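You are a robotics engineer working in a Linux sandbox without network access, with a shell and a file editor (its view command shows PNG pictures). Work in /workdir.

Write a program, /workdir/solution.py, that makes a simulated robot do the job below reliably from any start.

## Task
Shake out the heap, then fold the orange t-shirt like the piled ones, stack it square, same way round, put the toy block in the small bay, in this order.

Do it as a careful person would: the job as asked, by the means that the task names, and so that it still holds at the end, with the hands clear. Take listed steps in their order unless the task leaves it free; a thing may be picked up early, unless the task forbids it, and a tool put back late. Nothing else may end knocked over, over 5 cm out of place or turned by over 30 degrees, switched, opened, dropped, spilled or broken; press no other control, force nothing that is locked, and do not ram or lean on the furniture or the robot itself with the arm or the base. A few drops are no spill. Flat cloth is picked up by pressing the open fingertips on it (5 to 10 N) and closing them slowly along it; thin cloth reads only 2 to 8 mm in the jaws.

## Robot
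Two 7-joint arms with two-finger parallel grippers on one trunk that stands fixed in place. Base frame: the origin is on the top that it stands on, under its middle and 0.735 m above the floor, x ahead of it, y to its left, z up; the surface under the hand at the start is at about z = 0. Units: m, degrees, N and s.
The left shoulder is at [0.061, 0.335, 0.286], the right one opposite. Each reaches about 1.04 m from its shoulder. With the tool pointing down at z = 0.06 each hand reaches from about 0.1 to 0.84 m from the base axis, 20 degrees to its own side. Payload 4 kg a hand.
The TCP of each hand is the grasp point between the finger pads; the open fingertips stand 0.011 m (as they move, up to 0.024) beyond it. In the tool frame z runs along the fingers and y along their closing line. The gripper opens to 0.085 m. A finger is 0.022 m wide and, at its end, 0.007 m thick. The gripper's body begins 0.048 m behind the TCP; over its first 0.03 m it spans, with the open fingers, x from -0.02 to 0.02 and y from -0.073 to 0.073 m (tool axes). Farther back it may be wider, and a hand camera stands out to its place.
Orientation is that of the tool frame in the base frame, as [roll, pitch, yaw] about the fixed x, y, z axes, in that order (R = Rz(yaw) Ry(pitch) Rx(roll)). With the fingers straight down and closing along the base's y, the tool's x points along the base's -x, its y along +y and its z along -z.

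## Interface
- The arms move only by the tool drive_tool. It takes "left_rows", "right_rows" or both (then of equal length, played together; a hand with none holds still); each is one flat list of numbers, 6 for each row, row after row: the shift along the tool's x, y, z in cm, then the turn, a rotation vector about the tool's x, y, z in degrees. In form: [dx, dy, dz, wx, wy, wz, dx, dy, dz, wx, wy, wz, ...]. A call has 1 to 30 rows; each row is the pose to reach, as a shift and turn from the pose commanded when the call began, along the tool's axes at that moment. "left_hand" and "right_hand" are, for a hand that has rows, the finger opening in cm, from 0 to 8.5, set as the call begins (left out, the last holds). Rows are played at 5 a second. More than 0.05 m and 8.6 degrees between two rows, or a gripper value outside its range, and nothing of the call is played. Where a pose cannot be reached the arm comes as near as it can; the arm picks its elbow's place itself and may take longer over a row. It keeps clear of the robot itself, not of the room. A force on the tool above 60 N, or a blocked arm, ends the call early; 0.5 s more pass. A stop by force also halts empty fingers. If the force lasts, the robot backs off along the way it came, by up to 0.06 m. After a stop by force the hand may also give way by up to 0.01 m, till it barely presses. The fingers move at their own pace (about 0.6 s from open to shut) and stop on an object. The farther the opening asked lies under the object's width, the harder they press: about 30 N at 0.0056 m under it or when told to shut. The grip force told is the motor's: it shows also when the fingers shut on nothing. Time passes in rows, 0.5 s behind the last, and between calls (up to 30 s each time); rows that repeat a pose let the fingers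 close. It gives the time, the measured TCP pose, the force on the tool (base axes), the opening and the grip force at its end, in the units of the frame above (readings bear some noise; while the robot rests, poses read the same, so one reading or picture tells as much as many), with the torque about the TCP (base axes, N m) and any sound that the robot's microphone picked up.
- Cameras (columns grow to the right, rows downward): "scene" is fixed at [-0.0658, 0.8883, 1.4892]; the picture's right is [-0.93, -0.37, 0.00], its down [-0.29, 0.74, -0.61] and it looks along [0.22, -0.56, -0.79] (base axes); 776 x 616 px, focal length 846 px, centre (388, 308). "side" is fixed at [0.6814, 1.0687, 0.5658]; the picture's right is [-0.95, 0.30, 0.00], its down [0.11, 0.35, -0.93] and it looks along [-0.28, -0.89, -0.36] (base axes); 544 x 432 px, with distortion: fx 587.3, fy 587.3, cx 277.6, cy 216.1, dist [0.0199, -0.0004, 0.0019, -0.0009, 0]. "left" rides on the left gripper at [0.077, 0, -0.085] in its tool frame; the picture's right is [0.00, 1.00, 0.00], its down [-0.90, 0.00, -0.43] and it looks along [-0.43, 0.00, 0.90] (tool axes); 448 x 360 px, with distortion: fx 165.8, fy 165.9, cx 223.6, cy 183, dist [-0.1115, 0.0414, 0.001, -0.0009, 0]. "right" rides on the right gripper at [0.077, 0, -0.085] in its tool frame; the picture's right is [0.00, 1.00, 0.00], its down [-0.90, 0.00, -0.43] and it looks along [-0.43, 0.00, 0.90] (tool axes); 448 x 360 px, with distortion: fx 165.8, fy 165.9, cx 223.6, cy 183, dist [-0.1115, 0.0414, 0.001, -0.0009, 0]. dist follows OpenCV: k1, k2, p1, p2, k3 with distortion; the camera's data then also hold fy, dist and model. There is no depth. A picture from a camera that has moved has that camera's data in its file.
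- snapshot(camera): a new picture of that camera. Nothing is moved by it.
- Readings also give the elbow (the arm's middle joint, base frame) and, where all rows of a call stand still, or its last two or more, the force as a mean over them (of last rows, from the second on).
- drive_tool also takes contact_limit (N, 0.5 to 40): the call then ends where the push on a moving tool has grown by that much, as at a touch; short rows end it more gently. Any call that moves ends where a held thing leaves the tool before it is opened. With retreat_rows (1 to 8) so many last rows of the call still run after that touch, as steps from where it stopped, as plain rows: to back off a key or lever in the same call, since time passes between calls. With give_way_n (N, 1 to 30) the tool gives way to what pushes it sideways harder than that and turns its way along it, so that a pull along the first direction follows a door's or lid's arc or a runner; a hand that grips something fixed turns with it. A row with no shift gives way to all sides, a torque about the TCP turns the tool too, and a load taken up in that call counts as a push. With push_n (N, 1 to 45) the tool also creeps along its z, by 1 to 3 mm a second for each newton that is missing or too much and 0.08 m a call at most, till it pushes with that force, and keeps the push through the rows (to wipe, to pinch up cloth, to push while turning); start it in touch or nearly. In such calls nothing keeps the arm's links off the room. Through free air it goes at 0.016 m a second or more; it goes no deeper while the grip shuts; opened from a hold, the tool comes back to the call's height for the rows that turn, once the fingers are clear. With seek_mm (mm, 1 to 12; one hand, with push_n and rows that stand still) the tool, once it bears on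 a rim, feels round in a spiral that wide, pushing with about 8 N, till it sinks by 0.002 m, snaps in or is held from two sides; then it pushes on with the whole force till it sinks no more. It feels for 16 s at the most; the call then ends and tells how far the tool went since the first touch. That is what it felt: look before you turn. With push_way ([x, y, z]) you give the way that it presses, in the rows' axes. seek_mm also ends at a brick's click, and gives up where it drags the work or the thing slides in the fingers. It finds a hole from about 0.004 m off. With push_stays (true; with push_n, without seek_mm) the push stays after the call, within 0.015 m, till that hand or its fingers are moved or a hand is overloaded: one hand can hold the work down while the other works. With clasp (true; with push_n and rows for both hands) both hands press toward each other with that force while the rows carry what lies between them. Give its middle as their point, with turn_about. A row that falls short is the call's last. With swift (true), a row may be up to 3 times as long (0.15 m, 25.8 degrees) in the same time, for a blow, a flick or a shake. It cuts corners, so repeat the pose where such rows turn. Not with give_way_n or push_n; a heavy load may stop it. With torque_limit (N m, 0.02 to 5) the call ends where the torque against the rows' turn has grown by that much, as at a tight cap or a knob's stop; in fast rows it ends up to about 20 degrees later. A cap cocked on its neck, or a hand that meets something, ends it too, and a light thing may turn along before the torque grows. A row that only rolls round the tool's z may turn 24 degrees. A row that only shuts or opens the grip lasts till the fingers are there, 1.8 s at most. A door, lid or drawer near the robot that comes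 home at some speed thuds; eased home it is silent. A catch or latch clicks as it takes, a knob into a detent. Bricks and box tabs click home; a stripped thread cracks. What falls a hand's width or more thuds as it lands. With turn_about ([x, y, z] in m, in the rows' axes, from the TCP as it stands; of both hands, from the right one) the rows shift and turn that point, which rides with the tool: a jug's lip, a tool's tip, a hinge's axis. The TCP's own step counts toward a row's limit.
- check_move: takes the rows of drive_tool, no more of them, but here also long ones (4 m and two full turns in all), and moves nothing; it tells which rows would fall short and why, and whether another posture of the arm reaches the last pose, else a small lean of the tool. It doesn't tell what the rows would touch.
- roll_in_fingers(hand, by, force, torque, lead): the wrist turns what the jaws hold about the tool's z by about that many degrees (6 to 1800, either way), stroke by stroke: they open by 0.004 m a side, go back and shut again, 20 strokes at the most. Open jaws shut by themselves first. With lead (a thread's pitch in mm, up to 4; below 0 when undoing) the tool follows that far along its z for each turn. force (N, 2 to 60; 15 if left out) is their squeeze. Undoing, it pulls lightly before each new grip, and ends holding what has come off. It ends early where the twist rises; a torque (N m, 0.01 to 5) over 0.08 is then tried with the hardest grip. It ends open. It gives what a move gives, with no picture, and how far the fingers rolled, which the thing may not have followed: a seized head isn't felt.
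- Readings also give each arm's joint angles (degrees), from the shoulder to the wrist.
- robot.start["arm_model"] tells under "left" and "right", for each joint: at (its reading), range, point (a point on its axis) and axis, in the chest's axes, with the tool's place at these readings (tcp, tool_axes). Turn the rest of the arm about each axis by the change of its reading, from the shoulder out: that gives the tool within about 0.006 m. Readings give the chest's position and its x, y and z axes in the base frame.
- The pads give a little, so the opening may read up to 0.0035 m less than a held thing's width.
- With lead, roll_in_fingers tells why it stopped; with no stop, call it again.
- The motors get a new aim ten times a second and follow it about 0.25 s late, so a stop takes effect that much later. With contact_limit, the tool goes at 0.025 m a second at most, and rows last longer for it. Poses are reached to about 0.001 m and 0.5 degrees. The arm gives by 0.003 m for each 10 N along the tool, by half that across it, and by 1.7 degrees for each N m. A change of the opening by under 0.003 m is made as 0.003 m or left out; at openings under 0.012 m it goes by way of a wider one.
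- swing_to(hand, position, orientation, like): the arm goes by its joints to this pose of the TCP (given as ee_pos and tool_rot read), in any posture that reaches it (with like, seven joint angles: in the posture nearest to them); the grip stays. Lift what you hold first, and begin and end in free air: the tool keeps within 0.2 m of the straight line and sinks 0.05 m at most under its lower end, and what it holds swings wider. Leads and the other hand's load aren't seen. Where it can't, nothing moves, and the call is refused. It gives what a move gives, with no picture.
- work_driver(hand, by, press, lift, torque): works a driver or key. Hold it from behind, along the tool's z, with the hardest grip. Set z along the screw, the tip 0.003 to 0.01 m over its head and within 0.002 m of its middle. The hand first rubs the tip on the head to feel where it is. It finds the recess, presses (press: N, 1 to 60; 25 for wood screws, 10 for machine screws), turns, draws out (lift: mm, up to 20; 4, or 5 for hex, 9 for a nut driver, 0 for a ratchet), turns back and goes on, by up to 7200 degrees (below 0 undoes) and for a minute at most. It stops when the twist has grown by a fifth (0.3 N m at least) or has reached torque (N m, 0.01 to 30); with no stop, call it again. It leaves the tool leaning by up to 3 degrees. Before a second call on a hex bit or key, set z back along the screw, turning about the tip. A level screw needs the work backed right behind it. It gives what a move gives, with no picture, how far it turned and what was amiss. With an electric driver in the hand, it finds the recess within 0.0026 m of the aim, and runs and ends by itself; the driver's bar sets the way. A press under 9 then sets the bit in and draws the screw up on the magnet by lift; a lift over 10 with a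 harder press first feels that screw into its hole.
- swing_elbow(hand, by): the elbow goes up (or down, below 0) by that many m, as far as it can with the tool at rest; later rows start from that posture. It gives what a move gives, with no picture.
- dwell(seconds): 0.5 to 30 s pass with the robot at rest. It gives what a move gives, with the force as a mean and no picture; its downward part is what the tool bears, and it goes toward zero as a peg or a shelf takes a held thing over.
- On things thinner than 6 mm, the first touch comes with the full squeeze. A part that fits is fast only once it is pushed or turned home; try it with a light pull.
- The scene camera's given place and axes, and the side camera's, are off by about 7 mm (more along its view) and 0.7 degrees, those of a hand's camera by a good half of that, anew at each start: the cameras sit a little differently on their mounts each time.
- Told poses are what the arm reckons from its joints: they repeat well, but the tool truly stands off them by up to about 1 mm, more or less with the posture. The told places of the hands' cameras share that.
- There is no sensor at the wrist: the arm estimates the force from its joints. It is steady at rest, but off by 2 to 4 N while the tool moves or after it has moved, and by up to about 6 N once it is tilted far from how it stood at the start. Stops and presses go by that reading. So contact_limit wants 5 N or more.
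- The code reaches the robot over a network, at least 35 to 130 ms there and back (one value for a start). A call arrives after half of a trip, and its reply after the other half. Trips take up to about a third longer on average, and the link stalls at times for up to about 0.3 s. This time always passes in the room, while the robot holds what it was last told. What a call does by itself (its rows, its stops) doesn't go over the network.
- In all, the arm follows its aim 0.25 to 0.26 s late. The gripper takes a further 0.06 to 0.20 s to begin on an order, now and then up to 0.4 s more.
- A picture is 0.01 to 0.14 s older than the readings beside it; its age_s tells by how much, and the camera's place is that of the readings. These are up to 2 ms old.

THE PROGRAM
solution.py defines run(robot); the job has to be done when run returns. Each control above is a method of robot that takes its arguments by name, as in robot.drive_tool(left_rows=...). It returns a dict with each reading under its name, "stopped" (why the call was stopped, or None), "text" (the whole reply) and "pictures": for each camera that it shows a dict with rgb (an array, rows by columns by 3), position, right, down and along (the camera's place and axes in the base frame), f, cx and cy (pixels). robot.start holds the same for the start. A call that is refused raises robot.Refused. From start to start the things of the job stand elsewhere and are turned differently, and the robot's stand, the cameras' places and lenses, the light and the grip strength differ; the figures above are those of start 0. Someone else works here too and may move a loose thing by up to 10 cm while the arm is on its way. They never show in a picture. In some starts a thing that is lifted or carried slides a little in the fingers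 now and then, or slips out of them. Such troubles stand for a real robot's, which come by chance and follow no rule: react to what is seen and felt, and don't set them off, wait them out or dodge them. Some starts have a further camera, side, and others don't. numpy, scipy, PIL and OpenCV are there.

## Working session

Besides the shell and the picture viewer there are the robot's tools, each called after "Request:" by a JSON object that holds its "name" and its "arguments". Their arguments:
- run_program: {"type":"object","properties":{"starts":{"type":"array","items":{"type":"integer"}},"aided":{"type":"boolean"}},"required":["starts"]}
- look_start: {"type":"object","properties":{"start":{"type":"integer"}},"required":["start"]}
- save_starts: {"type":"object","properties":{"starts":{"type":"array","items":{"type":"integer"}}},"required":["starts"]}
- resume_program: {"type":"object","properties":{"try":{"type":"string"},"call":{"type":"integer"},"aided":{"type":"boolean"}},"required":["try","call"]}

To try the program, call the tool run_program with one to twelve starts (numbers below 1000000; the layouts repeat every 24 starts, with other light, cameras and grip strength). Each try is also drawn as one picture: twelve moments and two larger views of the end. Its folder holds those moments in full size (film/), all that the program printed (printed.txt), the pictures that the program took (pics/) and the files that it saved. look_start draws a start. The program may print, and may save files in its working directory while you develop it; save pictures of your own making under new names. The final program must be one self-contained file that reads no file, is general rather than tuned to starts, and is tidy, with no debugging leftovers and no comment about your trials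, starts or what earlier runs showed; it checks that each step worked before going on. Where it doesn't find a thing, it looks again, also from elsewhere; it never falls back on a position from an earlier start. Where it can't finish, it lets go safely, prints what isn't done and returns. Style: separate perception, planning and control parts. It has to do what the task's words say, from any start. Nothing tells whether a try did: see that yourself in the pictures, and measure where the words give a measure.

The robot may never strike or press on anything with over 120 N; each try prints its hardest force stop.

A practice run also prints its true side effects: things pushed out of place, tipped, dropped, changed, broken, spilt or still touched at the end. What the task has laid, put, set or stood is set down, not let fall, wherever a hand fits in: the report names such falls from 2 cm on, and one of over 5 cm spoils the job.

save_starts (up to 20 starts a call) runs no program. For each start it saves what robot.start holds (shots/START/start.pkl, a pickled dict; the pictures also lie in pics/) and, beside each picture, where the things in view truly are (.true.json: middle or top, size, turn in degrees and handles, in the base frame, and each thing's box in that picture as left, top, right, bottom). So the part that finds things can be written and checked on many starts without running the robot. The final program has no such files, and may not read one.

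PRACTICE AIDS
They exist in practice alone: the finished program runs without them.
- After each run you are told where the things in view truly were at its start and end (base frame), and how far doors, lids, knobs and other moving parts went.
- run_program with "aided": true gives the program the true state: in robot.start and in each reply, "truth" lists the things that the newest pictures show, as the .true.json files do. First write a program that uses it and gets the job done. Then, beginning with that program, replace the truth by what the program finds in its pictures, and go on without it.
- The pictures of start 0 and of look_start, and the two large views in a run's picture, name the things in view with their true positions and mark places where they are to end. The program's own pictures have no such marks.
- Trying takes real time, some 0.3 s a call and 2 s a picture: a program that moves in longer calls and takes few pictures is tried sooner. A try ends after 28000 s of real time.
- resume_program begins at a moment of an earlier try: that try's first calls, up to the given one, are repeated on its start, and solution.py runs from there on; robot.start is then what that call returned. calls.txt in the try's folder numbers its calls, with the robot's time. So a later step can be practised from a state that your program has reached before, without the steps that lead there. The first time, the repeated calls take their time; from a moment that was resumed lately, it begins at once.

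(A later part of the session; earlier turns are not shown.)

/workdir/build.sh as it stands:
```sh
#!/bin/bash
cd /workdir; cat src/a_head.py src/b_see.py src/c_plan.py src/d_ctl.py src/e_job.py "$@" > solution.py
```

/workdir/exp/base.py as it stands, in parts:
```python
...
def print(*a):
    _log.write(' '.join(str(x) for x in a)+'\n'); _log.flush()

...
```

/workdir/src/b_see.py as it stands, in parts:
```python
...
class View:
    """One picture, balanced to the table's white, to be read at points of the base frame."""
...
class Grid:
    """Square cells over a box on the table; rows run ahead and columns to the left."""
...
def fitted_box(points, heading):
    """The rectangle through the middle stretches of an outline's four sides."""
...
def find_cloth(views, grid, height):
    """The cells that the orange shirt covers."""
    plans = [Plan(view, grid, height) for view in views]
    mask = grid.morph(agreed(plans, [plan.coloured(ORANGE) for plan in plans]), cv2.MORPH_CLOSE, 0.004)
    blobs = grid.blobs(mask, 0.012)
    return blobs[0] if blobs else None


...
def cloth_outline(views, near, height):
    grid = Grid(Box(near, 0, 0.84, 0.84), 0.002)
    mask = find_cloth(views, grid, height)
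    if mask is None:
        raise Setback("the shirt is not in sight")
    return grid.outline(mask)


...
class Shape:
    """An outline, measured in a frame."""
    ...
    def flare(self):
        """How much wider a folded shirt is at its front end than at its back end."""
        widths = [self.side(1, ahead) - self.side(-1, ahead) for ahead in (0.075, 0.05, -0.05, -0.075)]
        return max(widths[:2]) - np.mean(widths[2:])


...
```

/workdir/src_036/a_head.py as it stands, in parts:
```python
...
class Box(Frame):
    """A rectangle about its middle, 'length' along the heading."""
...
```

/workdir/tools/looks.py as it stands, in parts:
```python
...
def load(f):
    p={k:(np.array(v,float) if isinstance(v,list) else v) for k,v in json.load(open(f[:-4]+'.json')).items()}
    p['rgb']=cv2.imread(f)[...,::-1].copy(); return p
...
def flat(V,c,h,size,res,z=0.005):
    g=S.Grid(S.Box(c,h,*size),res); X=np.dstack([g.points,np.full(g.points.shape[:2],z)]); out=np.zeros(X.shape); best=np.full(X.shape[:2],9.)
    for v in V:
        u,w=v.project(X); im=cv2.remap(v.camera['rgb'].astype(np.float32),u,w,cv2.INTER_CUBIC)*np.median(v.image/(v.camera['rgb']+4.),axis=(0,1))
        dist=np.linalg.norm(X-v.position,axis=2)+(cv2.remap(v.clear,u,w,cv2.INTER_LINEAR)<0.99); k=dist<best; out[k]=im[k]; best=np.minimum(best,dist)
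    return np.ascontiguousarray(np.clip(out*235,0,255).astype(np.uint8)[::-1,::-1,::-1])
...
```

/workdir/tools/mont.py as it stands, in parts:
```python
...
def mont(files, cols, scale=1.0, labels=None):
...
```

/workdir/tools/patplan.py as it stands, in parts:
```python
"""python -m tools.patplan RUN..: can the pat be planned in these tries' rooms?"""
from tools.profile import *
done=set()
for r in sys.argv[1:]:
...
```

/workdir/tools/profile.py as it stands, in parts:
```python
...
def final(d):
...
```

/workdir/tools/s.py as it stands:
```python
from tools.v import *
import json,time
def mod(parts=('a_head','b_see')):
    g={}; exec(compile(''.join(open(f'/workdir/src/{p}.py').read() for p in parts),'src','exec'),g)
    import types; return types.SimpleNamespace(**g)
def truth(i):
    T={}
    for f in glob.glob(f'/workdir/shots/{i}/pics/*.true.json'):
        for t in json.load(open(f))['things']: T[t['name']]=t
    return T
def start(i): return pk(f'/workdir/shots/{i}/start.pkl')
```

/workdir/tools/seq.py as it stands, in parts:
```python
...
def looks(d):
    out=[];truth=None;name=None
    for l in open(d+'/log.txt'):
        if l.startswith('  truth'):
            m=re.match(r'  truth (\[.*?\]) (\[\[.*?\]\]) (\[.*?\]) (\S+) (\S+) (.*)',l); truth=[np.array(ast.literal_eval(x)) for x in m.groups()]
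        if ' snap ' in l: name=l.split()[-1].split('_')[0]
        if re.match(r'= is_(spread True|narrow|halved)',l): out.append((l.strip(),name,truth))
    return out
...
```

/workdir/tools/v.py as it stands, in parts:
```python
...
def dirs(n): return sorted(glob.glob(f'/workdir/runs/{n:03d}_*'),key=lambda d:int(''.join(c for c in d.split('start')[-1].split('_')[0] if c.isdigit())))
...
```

```bash
cd /workdir && grep -n "def mod" -A6 tools/s.py; sed -i 's/^done=set()/import solution as S/' tools/patplan.py && sed -i 's/^from tools.profile import \*/from tools.profile import *\nsys.path.insert(0,"\/workdir")/' tools/patplan.py && python -m tools.patplan 37 38
```

```text
3:def mod(parts=('a_head','b_see')):
4-    g={}; exec(compile(''.join(open(f'/workdir/src/{p}.py').read() for p in parts),'src','exec'),g)
5-    import types; return types.SimpleNamespace(**g)
6-def truth(i):
7-    T={}
8-    for f in glob.glob(f'/workdir/shots/{i}/pics/*.true.json'):
9-        for t in json.load(open(f))['things']: T[t['name']]=t
6625  1 flare 27 3 l   90 lean   0   0 r  -90 lean   0   0
6652  4 flare 12 3 l   93 lean   0   0 r  -87 lean   0   0
6677  5 flare 35 3 l   88 lean  10 -10 r   88 lean   0   0
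6704  8 flare 15 3 l   90 lean   0 -10 r   90 lean   0   0
6729  9 flare 21 2 l   89 lean  -0 -10 r   89 lean   0   0
6755 11 flare 14 3 l   90 lean  -0 -10 r   90 lean   0   0
6780 12 flare 22 3 l   88 lean  -0 -10 r   88 lean   0   0
6806 14 flare 20 3 l   89 lean  -0 -10 r   89 lean   0   0
6834 18 flare 14 3 l   90 lean  -0 -10 r   90 lean   0   0
6859 19 flare 27 3 l   91 lean   0 -10 r   91 lean   0   0
6884 20 flare 11 3 l   90 lean  10 -40 r   90 lean   0   0
6910 22 flare  9 3 l   93 lean   1 -20 r  -87 lean   0   0
6919  7 flare 12 3 l  -84 lean   1 -10 r  -84 lean   0   0
6936  0 flare 35 3 l   92 lean   0 -10 r   92 lean   0   0
6962  2 flare 28 3 l   89 lean  -0 -20 r   89 lean   0   0
6987  3 flare 10 3 l   91 lean   0   0 r  -89 lean   0   0
7014  6 flare 14 3 l   89 lean  10 -20 r   89 lean   0   0
7042 10 flare 18 3 l   87 lean   0   0 r  -93 lean   0   0
7069 13 flare 10 3 l   91 lean  10 -30 r   91 lean   0   0
7095 15 flare 26 1 l   90 lean   0 -10 r   90 lean   0   0
7120 16 flare 12 3 l   91 lean   0   0 r  -89 lean   0   0
7145 17 flare 22 3 l   90 lean  10 -30 r   90 lean   0   0
7173 21 flare 12 3 l  -88 lean   0   0 r  -88 lean   0   0
7199 23 flare 14 3 l   90 lean   0   0 r  -90 lean   0   0
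```

```bash
cd /workdir && ./build.sh && python -m py_compile solution.py && cp -r src src_051 && cp solution.py out/solution_051.py && tail -18 solution.py && grep -c "practice wrapper" solution.py
```

```text
def found(thing, name):
    if thing is None:
        raise Setback(f"the {name} is not in sight")
    return thing


def run(robot):
    job, undone = Job(robot), []
    steps = job.steps()
    for number, step in enumerate(steps):
        reason = job.persist(step.check, step.act, step.tries)
        if reason:
            undone.append(f"{step.name} ({reason})")
        if reason and step.vital:
            undone += [later.name for later in steps[number + 1:]]
            break
    print("Not done: " + "; ".join(undone) if undone
          else "The shirt is folded and stacked, and the block is in the small bay.")
0
```

Request:
{"name": "run_program", "arguments": {"starts": [7207,7224,7249,7274,7301,7329,7356,7382,7407,7433,7459,7484]}}

```text
start 7207: the program ran to its end; ended at 273 s after 139 calls; force stops 0; side effects: none; picture: runs/051_start7207/film.png
truly, at the start (base frame, m): orange t-shirt middle [0.48, 0.159, 0.032], its own corners (two of the hem, then the upper outer ends) [[0.435, 0.093, 0.001], [0.473, 0.155, 0.001], [0.588, 0.137, 0.001], [0.386, 0.163, 0.001]], the middle of its top edge [0.55, 0.211, 0.005], 21% lying open; toy block middle [0.02, 0.149, 0.02], turned -25.0 degrees; small bay top [0.453, -0.422, 0.005], turned -41.0 degrees; folded teal t-shirt middle [0.563, -0.292, 0.036], turned -40.0 degrees; folded blue t-shirt middle [0.576, -0.285, 0.015], turned -43.0 degrees; memory tray middle [0.545, -0.318, 0.009], turned -41.0 degrees; blue towel middle [0.773, -0.099, 0.01], its own corners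 [[0.811, -0.322, 0.001], [0.995, -0.193, 0.001], [0.665, 0.116, 0.001], [0.569, -0.035, 0.001]], 59% lying open; packet of labels middle [0.452, 0.426, 0.025], turned -48.0 degrees; packet of paper clips middle [0.532, 0.352, 0.021], turned -42.0 degrees
truly, at the end (base frame, m): orange t-shirt middle [0.557, -0.298, 0.061], its own corners (two of the hem, then the upper outer ends) [[0.593, -0.205, 0.053], [0.658, -0.245, 0.053], [0.564, -0.228, 0.063], [0.535, -0.264, 0.062]], the middle of its top edge [0.628, -0.221, 0.048], 24% lying open; toy block middle [0.457, -0.421, 0.025], turned -132.0 degrees; small bay top [0.453, -0.422, 0.005], turned -41.0 degrees; folded teal t-shirt middle [0.563, -0.292, 0.036], turned -40.0 degrees; memory tray middle [0.545, -0.318, 0.009], turned -41.0 degrees; folded blue t-shirt middle [0.576, -0.285, 0.015], turned -43.0 degrees; brown shipping box front bottom flap middle [0.164, -0.502, -0.133], turned to 0.0 degrees (shut 90.0, open 0.0)
truly, parts that move: brown shipping box front bottom flap turns from 90 (shut) to 0 (open) degrees: 0 at the start, 0 to 0 on the way, 0 at the end
The shirt is folded and stacked, and the block is in the small bay.

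start 7224: the program ran to its end; ended at 284 s after 136 calls; force stops 0; side effects: none; picture: runs/051_start7224/film.png
truly, at the start (base frame, m): orange t-shirt middle [0.646, -0.04, 0.032], its own corners (two of the hem, then the upper outer ends) [[0.567, -0.034, 0.001], [0.64, -0.036, 0.001], [0.682, -0.145, 0.001], [0.602, 0.043, 0.001]], the middle of its top edge [0.726, -0.074, 0.005], 21% lying open; toy block middle [0.347, 0.271, 0.02], turned -72.0 degrees; small bay top [0.247, -0.442, 0.005], turned -83.0 degrees; folded teal t-shirt middle [0.415, -0.418, 0.036], turned -82.0 degrees; folded blue t-shirt middle [0.429, -0.42, 0.015], turned -85.0 degrees; memory tray middle [0.385, -0.425, 0.009], turned -83.0 degrees
truly, at the end (base frame, m): orange t-shirt middle [0.408, -0.418, 0.061], its own corners (two of the hem, then the upper outer ends) [[0.477, -0.382, 0.053], [0.515, -0.456, 0.052], [0.462, -0.369, 0.059], [0.444, -0.464, 0.072]], the middle of its top edge [0.517, -0.407, 0.048], 27% lying open; toy block middle [0.246, -0.443, 0.025], turned 97.0 degrees; small bay top [0.247, -0.442, 0.005], turned -83.0 degrees; folded teal t-shirt middle [0.415, -0.418, 0.036], turned -82.0 degrees; memory tray middle [0.385, -0.425, 0.009], turned -83.0 degrees; folded blue t-shirt middle [0.429, -0.42, 0.015], turned -85.0 degrees
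The shirt is folded and stacked, and the block is in the small bay.

start 7249: the program ran to its end; ended at 248 s after 126 calls; force stops 0; side effects: none; picture: runs/051_start7249/film.png
truly, at the start (base frame, m): orange t-shirt middle [0.698, 0.218, 0.032], its own corners (two of the hem, then the upper outer ends) [[0.62, 0.207, 0.001], [0.691, 0.221, 0.001], [0.755, 0.123, 0.001], [0.638, 0.29, 0.001]], the middle of its top edge [0.784, 0.201, 0.005], 20% lying open; toy block middle [0.369, 0.419, 0.02], turned -85.0 degrees; small bay top [0.234, -0.377, 0.005], turned -78.0 degrees; folded teal t-shirt middle [0.399, -0.337, 0.036], turned -76.0 degrees; folded blue t-shirt middle [0.413, -0.336, 0.015], turned -79.0 degrees; memory tray middle [0.37, -0.347, 0.009], turned -78.0 degrees; blue towel middle [0.727, -0.267, 0.01], its own corners [[0.596, -0.451, 0.001], [0.817, -0.49, 0.001], [0.802, -0.039, 0.001], [0.628, -0.077, 0.001]], 59% lying open
truly, at the end (base frame, m): orange t-shirt middle [0.389, -0.339, 0.062], its own corners (two of the hem, then the upper outer ends) [[0.472, -0.269, 0.053], [0.497, -0.383, 0.054], [0.447, -0.293, 0.059], [0.419, -0.375, 0.06]], the middle of its top edge [0.488, -0.31, 0.049], 26% lying open; toy block middle [0.236, -0.38, 0.025], turned 103.0 degrees; small bay top [0.234, -0.377, 0.005], turned -78.0 degrees; folded teal t-shirt middle [0.399, -0.337, 0.036], turned -76.0 degrees; memory tray middle [0.37, -0.347, 0.009], turned -78.0 degrees; folded blue t-shirt middle [0.413, -0.336, 0.015], turned -79.0 degrees
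The shirt is folded and stacked, and the block is in the small bay.

start 7274: the program ran to its end; ended at 274 s after 135 calls; force stops 0; side effects: none; picture: runs/051_start7274/film.png
truly, at the start (base frame, m): orange t-shirt middle [0.666, 0.065, 0.032], its own corners (two of the hem, then the upper outer ends) [[0.588, 0.055, 0.001], [0.659, 0.068, 0.001], [0.722, -0.031, 0.001], [0.606, 0.137, 0.001]], the middle of its top edge [0.752, 0.048, 0.005], 21% lying open; toy block middle [0.301, 0.299, 0.02], turned -73.0 degrees; small bay top [0.204, -0.505, 0.005], turned -83.0 degrees; folded teal t-shirt middle [0.372, -0.479, 0.036], turned -81.0 degrees; folded blue t-shirt middle [0.386, -0.48, 0.015], turned -84.0 degrees; memory tray middle [0.342, -0.487, 0.009], turned -83.0 degrees; blue towel middle [0.677, -0.417, 0.01], its own corners [[0.546, -0.601, 0.001], [0.767, -0.64, 0.001], [0.752, -0.189, 0.001], [0.578, -0.227, 0.001]], 59% lying open
truly, at the end (base frame, m): orange t-shirt middle [0.361, -0.479, 0.062], its own corners (two of the hem, then the upper outer ends) [[0.449, -0.442, 0.055], [0.474, -0.504, 0.057], [0.387, -0.427, 0.062], [0.398, -0.537, 0.065]], the middle of its top edge [0.467, -0.457, 0.052], 25% lying open; toy block middle [0.206, -0.509, 0.025], turned 8.0 degrees; small bay top [0.204, -0.505, 0.005], turned -83.0 degrees; folded teal t-shirt middle [0.372, -0.479, 0.036], turned -81.0 degrees; memory tray middle [0.342, -0.487, 0.009], turned -83.0 degrees; folded blue t-shirt middle [0.386, -0.48, 0.015], turned -84.0 degrees
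The shirt is folded and stacked, and the block is in the small bay.

start 7301: the program ran to its end; ended at 264 s after 136 calls; force stops 0; side effects: none; picture: runs/051_start7301/film.png
truly, at the start (base frame, m): orange t-shirt middle [0.716, 0.005, 0.032], its own corners (two of the hem, then the upper outer ends) [[0.637, 0.004, 0.001], [0.71, 0.009, 0.001], [0.762, -0.095, 0.001], [0.664, 0.084, 0.001]], the middle of its top edge [0.799, -0.021, 0.005], 21% lying open; toy block middle [0.37, 0.342, 0.02], turned -108.0 degrees; small bay top [0.261, -0.289, 0.005], turned -111.0 degrees; folded teal t-shirt middle [0.421, -0.347, 0.036], turned -110.0 degrees; folded blue t-shirt middle [0.427, -0.356, 0.015], turned -113.0 degrees; memory tray middle [0.39, -0.339, 0.009], turned -111.0 degrees; blue towel middle [0.727, -0.367, 0.01], its own corners [[0.596, -0.551, 0.001], [0.817, -0.59, 0.001], [0.802, -0.139, 0.001], [0.628, -0.177, 0.001]], 59% lying open
truly, at the end (base frame, m): orange t-shirt middle [0.42, -0.347, 0.06], its own corners (two of the hem, then the upper outer ends) [[0.517, -0.344, 0.051], [0.494, -0.425, 0.052], [0.489, -0.325, 0.063], [0.419, -0.384, 0.067]], the middle of its top edge [0.524, -0.38, 0.048], 27% lying open; toy block middle [0.265, -0.292, 0.025], turned 159.0 degrees; small bay top [0.261, -0.289, 0.005], turned -111.0 degrees; folded teal t-shirt middle [0.421, -0.347, 0.036], turned -110.0 degrees; memory tray middle [0.39, -0.339, 0.009], turned -111.0 degrees; folded blue t-shirt middle [0.427, -0.356, 0.015], turned -113.0 degrees
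The shirt is folded and stacked, and the block is in the small bay.

start 7329: the program ran to its end; ended at 298 s after 141 calls; force stops 0; side effects: none; picture: runs/051_start7329/film.png
truly, at the start (base frame, m): orange t-shirt middle [0.666, 0.212, 0.032], its own corners (two of the hem, then the upper outer ends) [[0.592, 0.184, 0.001], [0.659, 0.213, 0.001], [0.743, 0.132, 0.001], [0.591, 0.269, 0.001]], the middle of its top edge [0.753, 0.215, 0.005], 20% lying open; toy block middle [0.356, 0.425, 0.02], turned -79.0 degrees; small bay top [0.244, -0.36, 0.005], turned -91.0 degrees; folded teal t-shirt middle [0.414, -0.36, 0.036], turned -90.0 degrees; folded blue t-shirt middle [0.424, -0.369, 0.015], turned -93.0 degrees; memory tray middle [0.383, -0.363, 0.009], turned -91.0 degrees; blue towel middle [0.727, -0.267, 0.01], its own corners [[0.596, -0.451, 0.001], [0.817, -0.49, 0.001], [0.802, -0.039, 0.001], [0.628, -0.077, 0.001]], 59% lying open
truly, at the end (base frame, m): orange t-shirt middle [0.406, -0.362, 0.061], its own corners (two of the hem, then the upper outer ends) [[0.504, -0.342, 0.053], [0.513, -0.42, 0.06], [0.468, -0.322, 0.059], [0.443, -0.405, 0.064]], the middle of its top edge [0.511, -0.341, 0.053], 25% lying open; toy block middle [0.245, -0.364, 0.025], turned 89.0 degrees; small bay top [0.244, -0.36, 0.005], turned -91.0 degrees; folded teal t-shirt middle [0.414, -0.36, 0.036], turned -90.0 degrees; memory tray middle [0.383, -0.363, 0.009], turned -91.0 degrees; folded blue t-shirt middle [0.424, -0.369, 0.015], turned -93.0 degrees
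The shirt is folded and stacked, and the block is in the small bay.

start 7356: the program ran to its end; ended at 277 s after 135 calls; force stops 0; side effects: none; picture: runs/051_start7356/film.png
truly, at the start (base frame, m): orange t-shirt middle [0.687, 0.152, 0.032], its own corners (two of the hem, then the upper outer ends) [[0.608, 0.145, 0.001], [0.68, 0.156, 0.001], [0.74, 0.056, 0.001], [0.629, 0.227, 0.001]], the middle of its top edge [0.771, 0.133, 0.005], 20% lying open; toy block middle [0.383, 0.411, 0.02], turned -107.0 degrees; small bay top [0.218, -0.324, 0.005], turned -104.0 degrees; folded teal t-shirt middle [0.384, -0.362, 0.036], turned -103.0 degrees; folded blue t-shirt middle [0.392, -0.374, 0.015], turned -105.0 degrees; memory tray middle [0.353, -0.357, 0.009], turned -104.0 degrees
truly, at the end (base frame, m): orange t-shirt middle [0.379, -0.359, 0.06], its own corners (two of the hem, then the upper outer ends) [[0.488, -0.344, 0.053], [0.464, -0.425, 0.052], [0.446, -0.348, 0.061], [0.39, -0.416, 0.065]], the middle of its top edge [0.482, -0.385, 0.048], 26% lying open; toy block middle [0.222, -0.325, 0.025], turned 166.0 degrees; small bay top [0.218, -0.324, 0.005], turned -104.0 degrees; folded teal t-shirt middle [0.384, -0.362, 0.036], turned -103.0 degrees; memory tray middle [0.353, -0.357, 0.009], turned -104.0 degrees; folded blue t-shirt middle [0.392, -0.374, 0.015], turned -105.0 degrees; brown shipping box back bottom flap middle [0.011, -0.341, -0.123], turned to 0.0 degrees (shut 90.0, open 0.0)
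truly, parts that move: brown shipping box left bottom flap turns from 90 (shut) to 0 (open) degrees: 0 at the start, 0 to 0 on the way, 0 at the end; brown shipping box front bottom flap turns from 90 (shut) to 0 (open) degrees: 0 at the start, 0 to 0 on the way, 0 at the end; brown shipping box back bottom flap turns from 90 (shut) to 0 (open) degrees: 0 at the start, 0 to 0 on the way, 0 at the end
The shirt is folded and stacked, and the block is in the small bay.

start 7382: the program ran to its end; ended at 289 s after 145 calls; force stops 0; side effects: none; picture: runs/051_start7382/film.png
truly, at the start (base frame, m): orange t-shirt middle [0.651, 0.115, 0.032], its own corners (two of the hem, then the upper outer ends) [[0.577, 0.087, 0.001], [0.644, 0.116, 0.001], [0.728, 0.035, 0.001], [0.576, 0.172, 0.001]], the middle of its top edge [0.738, 0.118, 0.005], 21% lying open; toy block middle [0.313, 0.389, 0.02], turned -116.0 degrees; small bay top [0.208, -0.293, 0.005], turned -103.0 degrees; folded teal t-shirt middle [0.375, -0.329, 0.036], turned -102.0 degrees; folded blue t-shirt middle [0.382, -0.342, 0.015], turned -105.0 degrees; memory tray middle [0.344, -0.325, 0.009], turned -103.0 degrees; blue towel middle [0.677, -0.317, 0.01], its own corners [[0.546, -0.501, 0.001], [0.767, -0.54, 0.001], [0.752, -0.089, 0.001], [0.578, -0.127, 0.001]], 59% lying open
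truly, at the end (base frame, m): orange t-shirt middle [0.366, -0.332, 0.06], its own corners (two of the hem, then the upper outer ends) [[0.473, -0.329, 0.053], [0.451, -0.41, 0.058], [0.43, -0.324, 0.06], [0.38, -0.389, 0.068]], the middle of its top edge [0.466, -0.348, 0.052], 26% lying open; toy block middle [0.205, -0.299, 0.025], turned -103.0 degrees; small bay top [0.208, -0.293, 0.005], turned -103.0 degrees; folded teal t-shirt middle [0.375, -0.329, 0.036], turned -102.0 degrees; memory tray middle [0.344, -0.325, 0.009], turned -103.0 degrees; folded blue t-shirt middle [0.382, -0.342, 0.015], turned -105.0 degrees; brown shipping box back bottom flap middle [-0.039, -0.341, -0.123], turned to 0.0 degrees (shut 90.0, open 0.0)
truly, parts that move: brown shipping box left bottom flap turns from 90 (shut) to 0 (open) degrees: 0 at the start, 0 to 0 on the way, 0 at the end; brown shipping box front bottom flap turns from 90 (shut) to 0 (open) degrees: 0 at the start, 0 to 0 on the way, 0 at the end; brown shipping box back bottom flap turns from 90 (shut) to 0 (open) degrees: 0 at the start, 0 to 0 on the way, 0 at the end
The shirt is folded and stacked, and the block is in the small bay.

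start 7407: the program ran to its end; ended at 294 s after 137 calls; force stops 0; side effects: none; picture: runs/051_start7407/film.png
truly, at the start (base frame, m): orange t-shirt middle [0.62, 0.034, 0.032], its own corners (two of the hem, then the upper outer ends) [[0.542, 0.021, 0.001], [0.613, 0.037, 0.001], [0.679, -0.059, 0.001], [0.557, 0.104, 0.001]], the middle of its top edge [0.706, 0.02, 0.005], 20% lying open; toy block middle [0.385, 0.367, 0.02], turned -74.0 degrees; small bay top [0.243, -0.357, 0.005], turned -92.0 degrees; folded teal t-shirt middle [0.413, -0.359, 0.036], turned -91.0 degrees; folded blue t-shirt middle [0.424, -0.369, 0.015], turned -93.0 degrees; memory tray middle [0.382, -0.362, 0.009], turned -92.0 degrees; packet of labels middle [0.871, 0.232, 0.025], turned -93.0 degrees
truly, at the end (base frame, m): orange t-shirt middle [0.41, -0.358, 0.06], its own corners (two of the hem, then the upper outer ends) [[0.496, -0.335, 0.07], [0.507, -0.408, 0.054], [0.466, -0.316, 0.059], [0.444, -0.411, 0.067]], the middle of its top edge [0.517, -0.348, 0.058], 25% lying open; toy block middle [0.249, -0.359, 0.025], turned -92.0 degrees; small bay top [0.243, -0.357, 0.005], turned -92.0 degrees; folded teal t-shirt middle [0.413, -0.359, 0.036], turned -91.0 degrees; memory tray middle [0.382, -0.362, 0.009], turned -92.0 degrees; folded blue t-shirt middle [0.424, -0.369, 0.015], turned -93.0 degrees; brown shipping box back bottom flap middle [0.011, -0.391, -0.123], turned to 0.0 degrees (shut 90.0, open 0.0)
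truly, parts that move: brown shipping box left bottom flap turns from 90 (shut) to 0 (open) degrees: 0 at the start, 0 to 0 on the way, 0 at the end; brown shipping box front bottom flap turns from 90 (shut) to 0 (open) degrees: 0 at the start, 0 to 0 on the way, 0 at the end; brown shipping box back bottom flap turns from 90 (shut) to 0 (open) degrees: 0 at the start, 0 to 0 on the way, 0 at the end
The shirt is folded and stacked, and the block is in the small bay.

start 7433: the program ran to its end; ended at 283 s after 138 calls; force stops 0; side effects: none; picture: runs/051_start7433/film.png
truly, at the start (base frame, m): orange t-shirt middle [0.63, 0.015, 0.032], its own corners (two of the hem, then the upper outer ends) [[0.556, -0.015, 0.001], [0.622, 0.016, 0.001], [0.709, -0.062, 0.001], [0.553, 0.07, 0.001]], the middle of its top edge [0.716, 0.021, 0.005], 21% lying open; toy block middle [0.336, 0.238, 0.02], turned -86.0 degrees; small bay top [0.175, -0.555, 0.005], turned -93.0 degrees; folded teal t-shirt middle [0.345, -0.562, 0.036], turned -92.0 degrees; blue towel middle [0.677, -0.467, 0.01], its own corners [[0.546, -0.651, 0.001], [0.767, -0.69, 0.001], [0.752, -0.239, 0.001], [0.578, -0.277, 0.001]], 59% lying open; folded blue t-shirt middle [0.355, -0.573, 0.015], turned -95.0 degrees; memory tray middle [0.314, -0.564, 0.009], turned -93.0 degrees
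truly, at the end (base frame, m): orange t-shirt middle [0.332, -0.556, 0.062], its own corners (two of the hem, then the upper outer ends) [[0.429, -0.535, 0.067], [0.441, -0.598, 0.052], [0.349, -0.511, 0.07], [0.365, -0.607, 0.062]], the middle of its top edge [0.44, -0.552, 0.06], 24% lying open; toy block middle [0.179, -0.558, 0.025], turned 177.0 degrees; small bay top [0.175, -0.555, 0.005], turned -93.0 degrees; folded teal t-shirt middle [0.345, -0.562, 0.036], turned -92.0 degrees; memory tray middle [0.314, -0.564, 0.009], turned -93.0 degrees; folded blue t-shirt middle [0.355, -0.573, 0.015], turned -95.0 degrees
The shirt is folded and stacked, and the block is in the small bay.

start 7459: the program ran to its end; ended at 303 s after 144 calls; force stops 0; side effects: none; picture: runs/051_start7459/film.png
truly, at the start (base frame, m): orange t-shirt middle [0.62, 0.02, 0.032], its own corners (two of the hem, then the upper outer ends) [[0.541, 0.017, 0.001], [0.613, 0.024, 0.001], [0.668, -0.079, 0.001], [0.566, 0.098, 0.001]], the middle of its top edge [0.704, -0.004, 0.005], 21% lying open; toy block middle [0.312, 0.286, 0.02], turned -95.0 degrees; small bay top [0.191, -0.437, 0.005], turned -85.0 degrees; folded teal t-shirt middle [0.36, -0.419, 0.036], turned -84.0 degrees; folded blue t-shirt middle [0.374, -0.422, 0.015], turned -86.0 degrees; memory tray middle [0.329, -0.425, 0.009], turned -85.0 degrees; blue towel middle [0.677, -0.417, 0.01], its own corners [[0.546, -0.601, 0.001], [0.767, -0.64, 0.001], [0.752, -0.189, 0.001], [0.578, -0.227, 0.001]], 59% lying open; packet of drawing pins middle [0.825, -0.266, 0.021], turned -87.0 degrees; packet of price tags middle [0.821, -0.153, 0.025], turned -93.0 degrees
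truly, at the end (base frame, m): orange t-shirt middle [0.359, -0.423, 0.061], its own corners (two of the hem, then the upper outer ends) [[0.444, -0.382, 0.061], [0.464, -0.454, 0.059], [0.404, -0.37, 0.064], [0.403, -0.473, 0.069]], the middle of its top edge [0.47, -0.419, 0.048], 26% lying open; toy block middle [0.195, -0.441, 0.025], turned -85.0 degrees; small bay top [0.191, -0.437, 0.005], turned -85.0 degrees; folded teal t-shirt middle [0.36, -0.419, 0.036], turned -84.0 degrees; memory tray middle [0.329, -0.425, 0.009], turned -85.0 degrees; folded blue t-shirt middle [0.374, -0.422, 0.015], turned -86.0 degrees
The shirt is folded and stacked, and the block is in the small bay.

start 7484: the program ran to its end; ended at 276 s after 135 calls; force stops 0; side effects: none; picture: runs/051_start7484/film.png
truly, at the start (base frame, m): orange t-shirt middle [0.633, 0.013, 0.032], its own corners (two of the hem, then the upper outer ends) [[0.555, 0.001, 0.001], [0.626, 0.016, 0.001], [0.691, -0.081, 0.001], [0.572, 0.084, 0.001]], the middle of its top edge [0.719, -0.003, 0.005], 20% lying open; toy block middle [0.387, 0.272, 0.02], turned -116.0 degrees; small bay top [0.267, -0.573, 0.005], turned -87.0 degrees; folded teal t-shirt middle [0.437, -0.561, 0.036], turned -86.0 degrees; folded blue t-shirt middle [0.451, -0.566, 0.015], turned -89.0 degrees
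truly, at the end (base frame, m): orange t-shirt middle [0.426, -0.563, 0.062], its own corners (two of the hem, then the upper outer ends) [[0.515, -0.533, 0.064], [0.525, -0.616, 0.069], [0.496, -0.542, 0.069], [0.456, -0.604, 0.062]], the middle of its top edge [0.536, -0.545, 0.059], 26% lying open; toy block middle [0.269, -0.579, 0.025], turned 93.0 degrees; small bay top [0.267, -0.573, 0.005], turned -87.0 degrees; folded teal t-shirt middle [0.437, -0.561, 0.036], turned -86.0 degrees; memory tray middle [0.406, -0.566, 0.009], turned -87.0 degrees; folded blue t-shirt middle [0.451, -0.566, 0.015], turned -89.0 degrees
The shirt is folded and stacked, and the block is in the small bay.
```

```bash
cd /workdir && python -m tools.judge 51
```

```text
start      pileL pileW | fitL fitW minL minW | past pile F L B R | stick F L B R | offA offL turn | calls time
 7207/ 7  209  172 |  210  173  217  179 |   -4   -6   -8   -4 |    7    3    0    2 |    2   -2   -0 | 139 273.0 
 7224/ 0  207  172 |  215  186  229  197 |    3    9   -7    5 |   10    5    3    7 |    5    1   -2 | 136 283.5 
 7249/ 1  207  171 |  206  182  219  195 |   -5    8   -9    4 |   10    7    2    9 |    2    0   -2 | 126 247.7 
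 7274/ 2  210  172 |  210  176  222  182 |    1    2   -6  -10 |   10    4    1    3 |    3    5    3 | 135 274.5 
 7301/ 5  211  172 |  215  181  226  188 |   10    2  -12   -3 |    8    3    3    4 |   10    2    0 | 136 264.0 
 7329/ 9  208  171 |  208  173  220  183 |   -1    3   -7   -9 |   10    5    1    6 |    2    5    2 | 141 298.3 
 7356/12  210  172 |  212  177  220  184 |   -1   -0   -5   -4 |    7    4    1    3 |    1    2   -3 | 135 277.1 
 7382/14  211  173 |  209  184  219  195 |   -7   -4   -4   12 |   10    3    1    7 |   -1   -7   -3 | 145 288.7 
 7407/15  208  171 |  207  180  225  188 |    5    7   -9   -8 |   11    4    7    3 |    7    7    0 | 137 293.5 
 7433/17  209  171 |  207  175  218  179 |   -5    4   -5  -14 |    9    4    1    3 |   -1    8    2 | 138 282.8 
 7459/19  210  172 |  214  172  223  179 |    6  -10  -11    0 |    7    2    3    5 |    7   -6    0 | 144 302.9 
 7484/20  207  171 |  212  177  230  185 |   -2    7   -6    0 |    9   11    3    4 |    0   -1   -2 | 135 276.1 
mean  210  178  222  186   -0    1   -7   -2    9    5    2    5    3    1
sd      3    4    4    6    5    6    2    7    1    2    2    2    3    5
```

View /workdir/out/a.png

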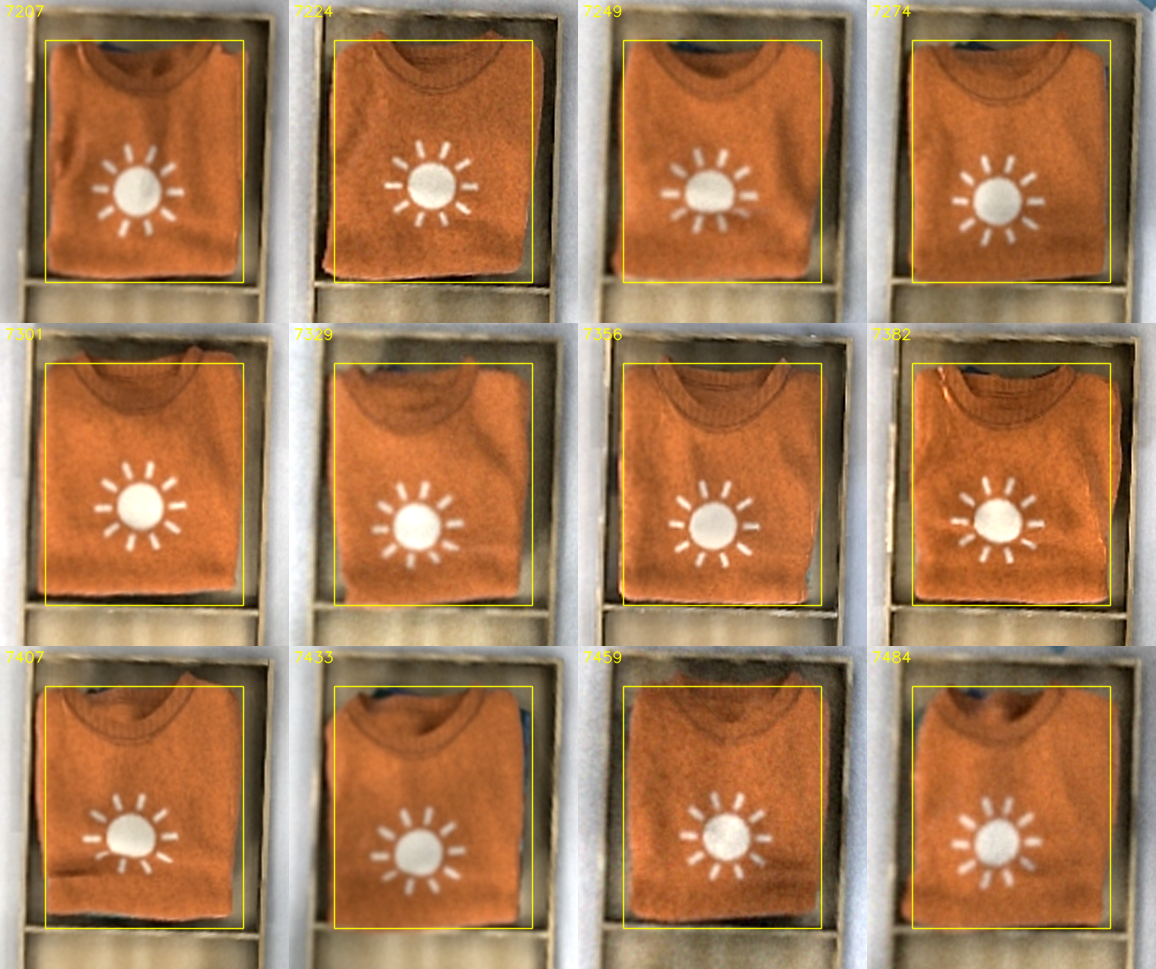

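```bash
cd /workdir && cat > tools/pats.py <<'E'
"""python -m tools.pats RUN: the stacked shirt before and after a pat (out/b.png)"""
from tools.profile import *
ims=[];lab=[]
for d in dirs(int(sys.argv[1])):
    P,top,o=final(d); c=cal(d,'right'); looks=[]
    for f in sorted(glob.glob(d+'/pics/*_right.png'))[1:]:
        v=S.View(load(f),0.02,c)
        if v.camera['along'][2]<-0.8 and np.linalg.norm(v.position[:2]-P.origin)<0.06 and S.find_cloth([v],S.Grid(S.Box(P.origin,P.heading,.26,.22),0.004),0.06) is not None:
            o=S.cloth_outline([v],P.origin,0.059); looks.append((v,S.Shape(o,S.fitted_box(o,P.heading)).flare()))
    print(d[-4:],['%.0f'%(1000*x) for _,x in looks])
    if len(looks)>2:
        for v,x in (looks[0],looks[-1]): ims.append(flat([v],P.origin,P.heading,(0.25,0.23),0.001,0.06)); lab.append('%s %.0f'%(d[-4:],1000*x))
cv2.imwrite('out/b.png',mont(ims,6,1.0,lab))
E
python -m tools.pats 51
```

```text
7207 ['17', '18', '3']
7224 ['16', '16']
7249 ['16', '17']
7274 ['8', '8']
7301 ['20', '19', '6']
7329 ['31', '29', '21']
7356 ['30', '28', '15']
7382 ['32', '32', '22']
7407 ['27', '28', '20']
7433 ['7', '8']
7459 ['33', '32', '9']
7484 ['25', '24', '3']
```

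View /workdir/out/b.png

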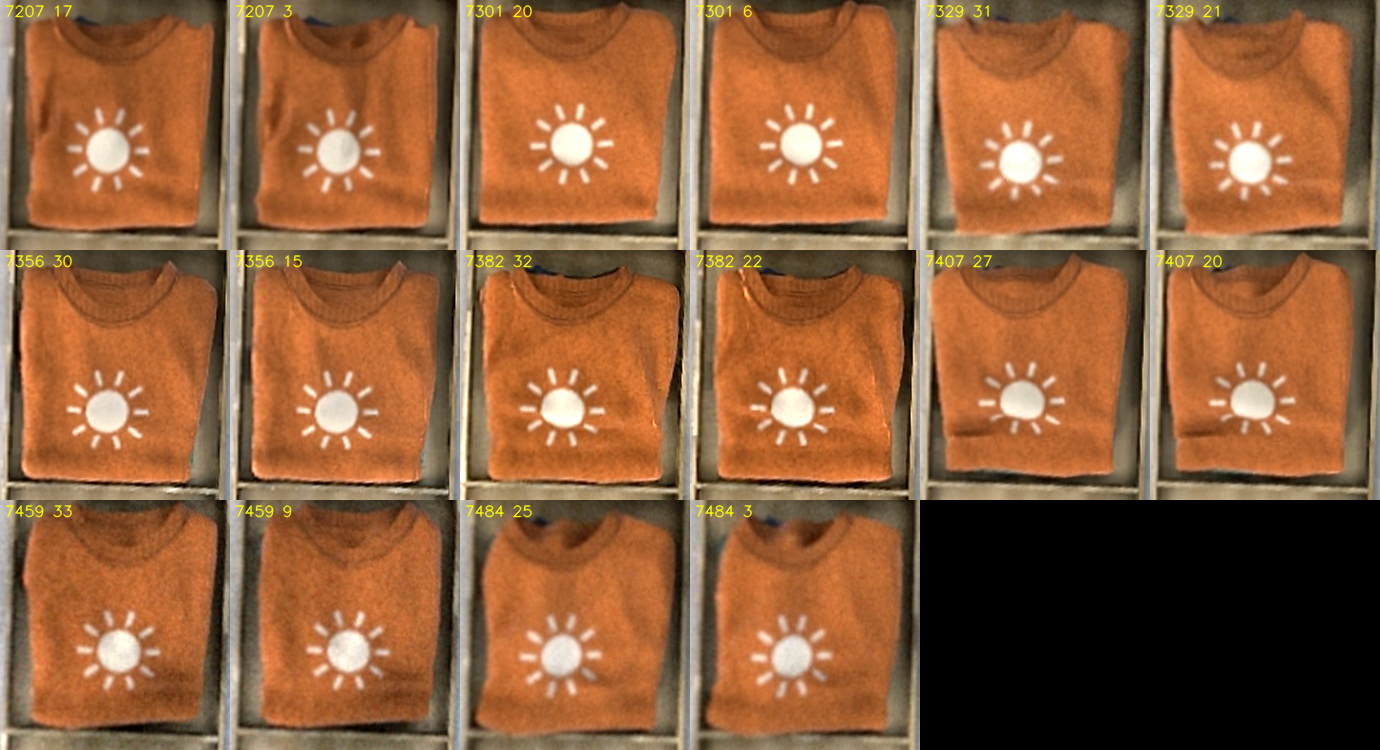

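```bash
cd /workdir && ls && cmp solution.py out/solution_051.py && echo same && wc -l solution.py && ls tools
```

```text
__pycache__
build.sh
exp
out
pics
runs
shots
solution.py
src
src_009
src_010
src_014
src_017
src_018
src_019
src_022
src_023
src_024
src_026
src_027
src_028
src_030
src_032
src_033
src_034
src_035
src_035pre
src_036
src_051
start0
tools
same
1497 solution.py
blockfind.py
blockmoves.py
cal.py
cal2.py
chain.py
collar.py
crease.py
cyc.py
drawn.py
dry.py
ease.py
ends.py
fin.py
first.py
flap.py
flap2.py
flaps16.py
flapsbig.py
flapsort.py
flare.py
geo.py
grips.py
half.py
halfcost.py
heapgrip.py
hem.py
hemlat.py
joints.py
judge.py
kin.py
lateral.py
looks.py
mock.py
mock2.py
mont.py
neck.py
neckrow.py
opened.py
overlay.py
patplan.py
pats.py
pinches.py
place.py
place_old.py
prestack.py
profile.py
ref.py
remain.py
rooms.py
rr.py
s.py
s_old.py
seq.py
shoulder.py
side.py
sidefolds.py
sides.py
skew.py
st.py
stages.py
strips.py
stripw.py
swivel.py
v.py
widths.py
```

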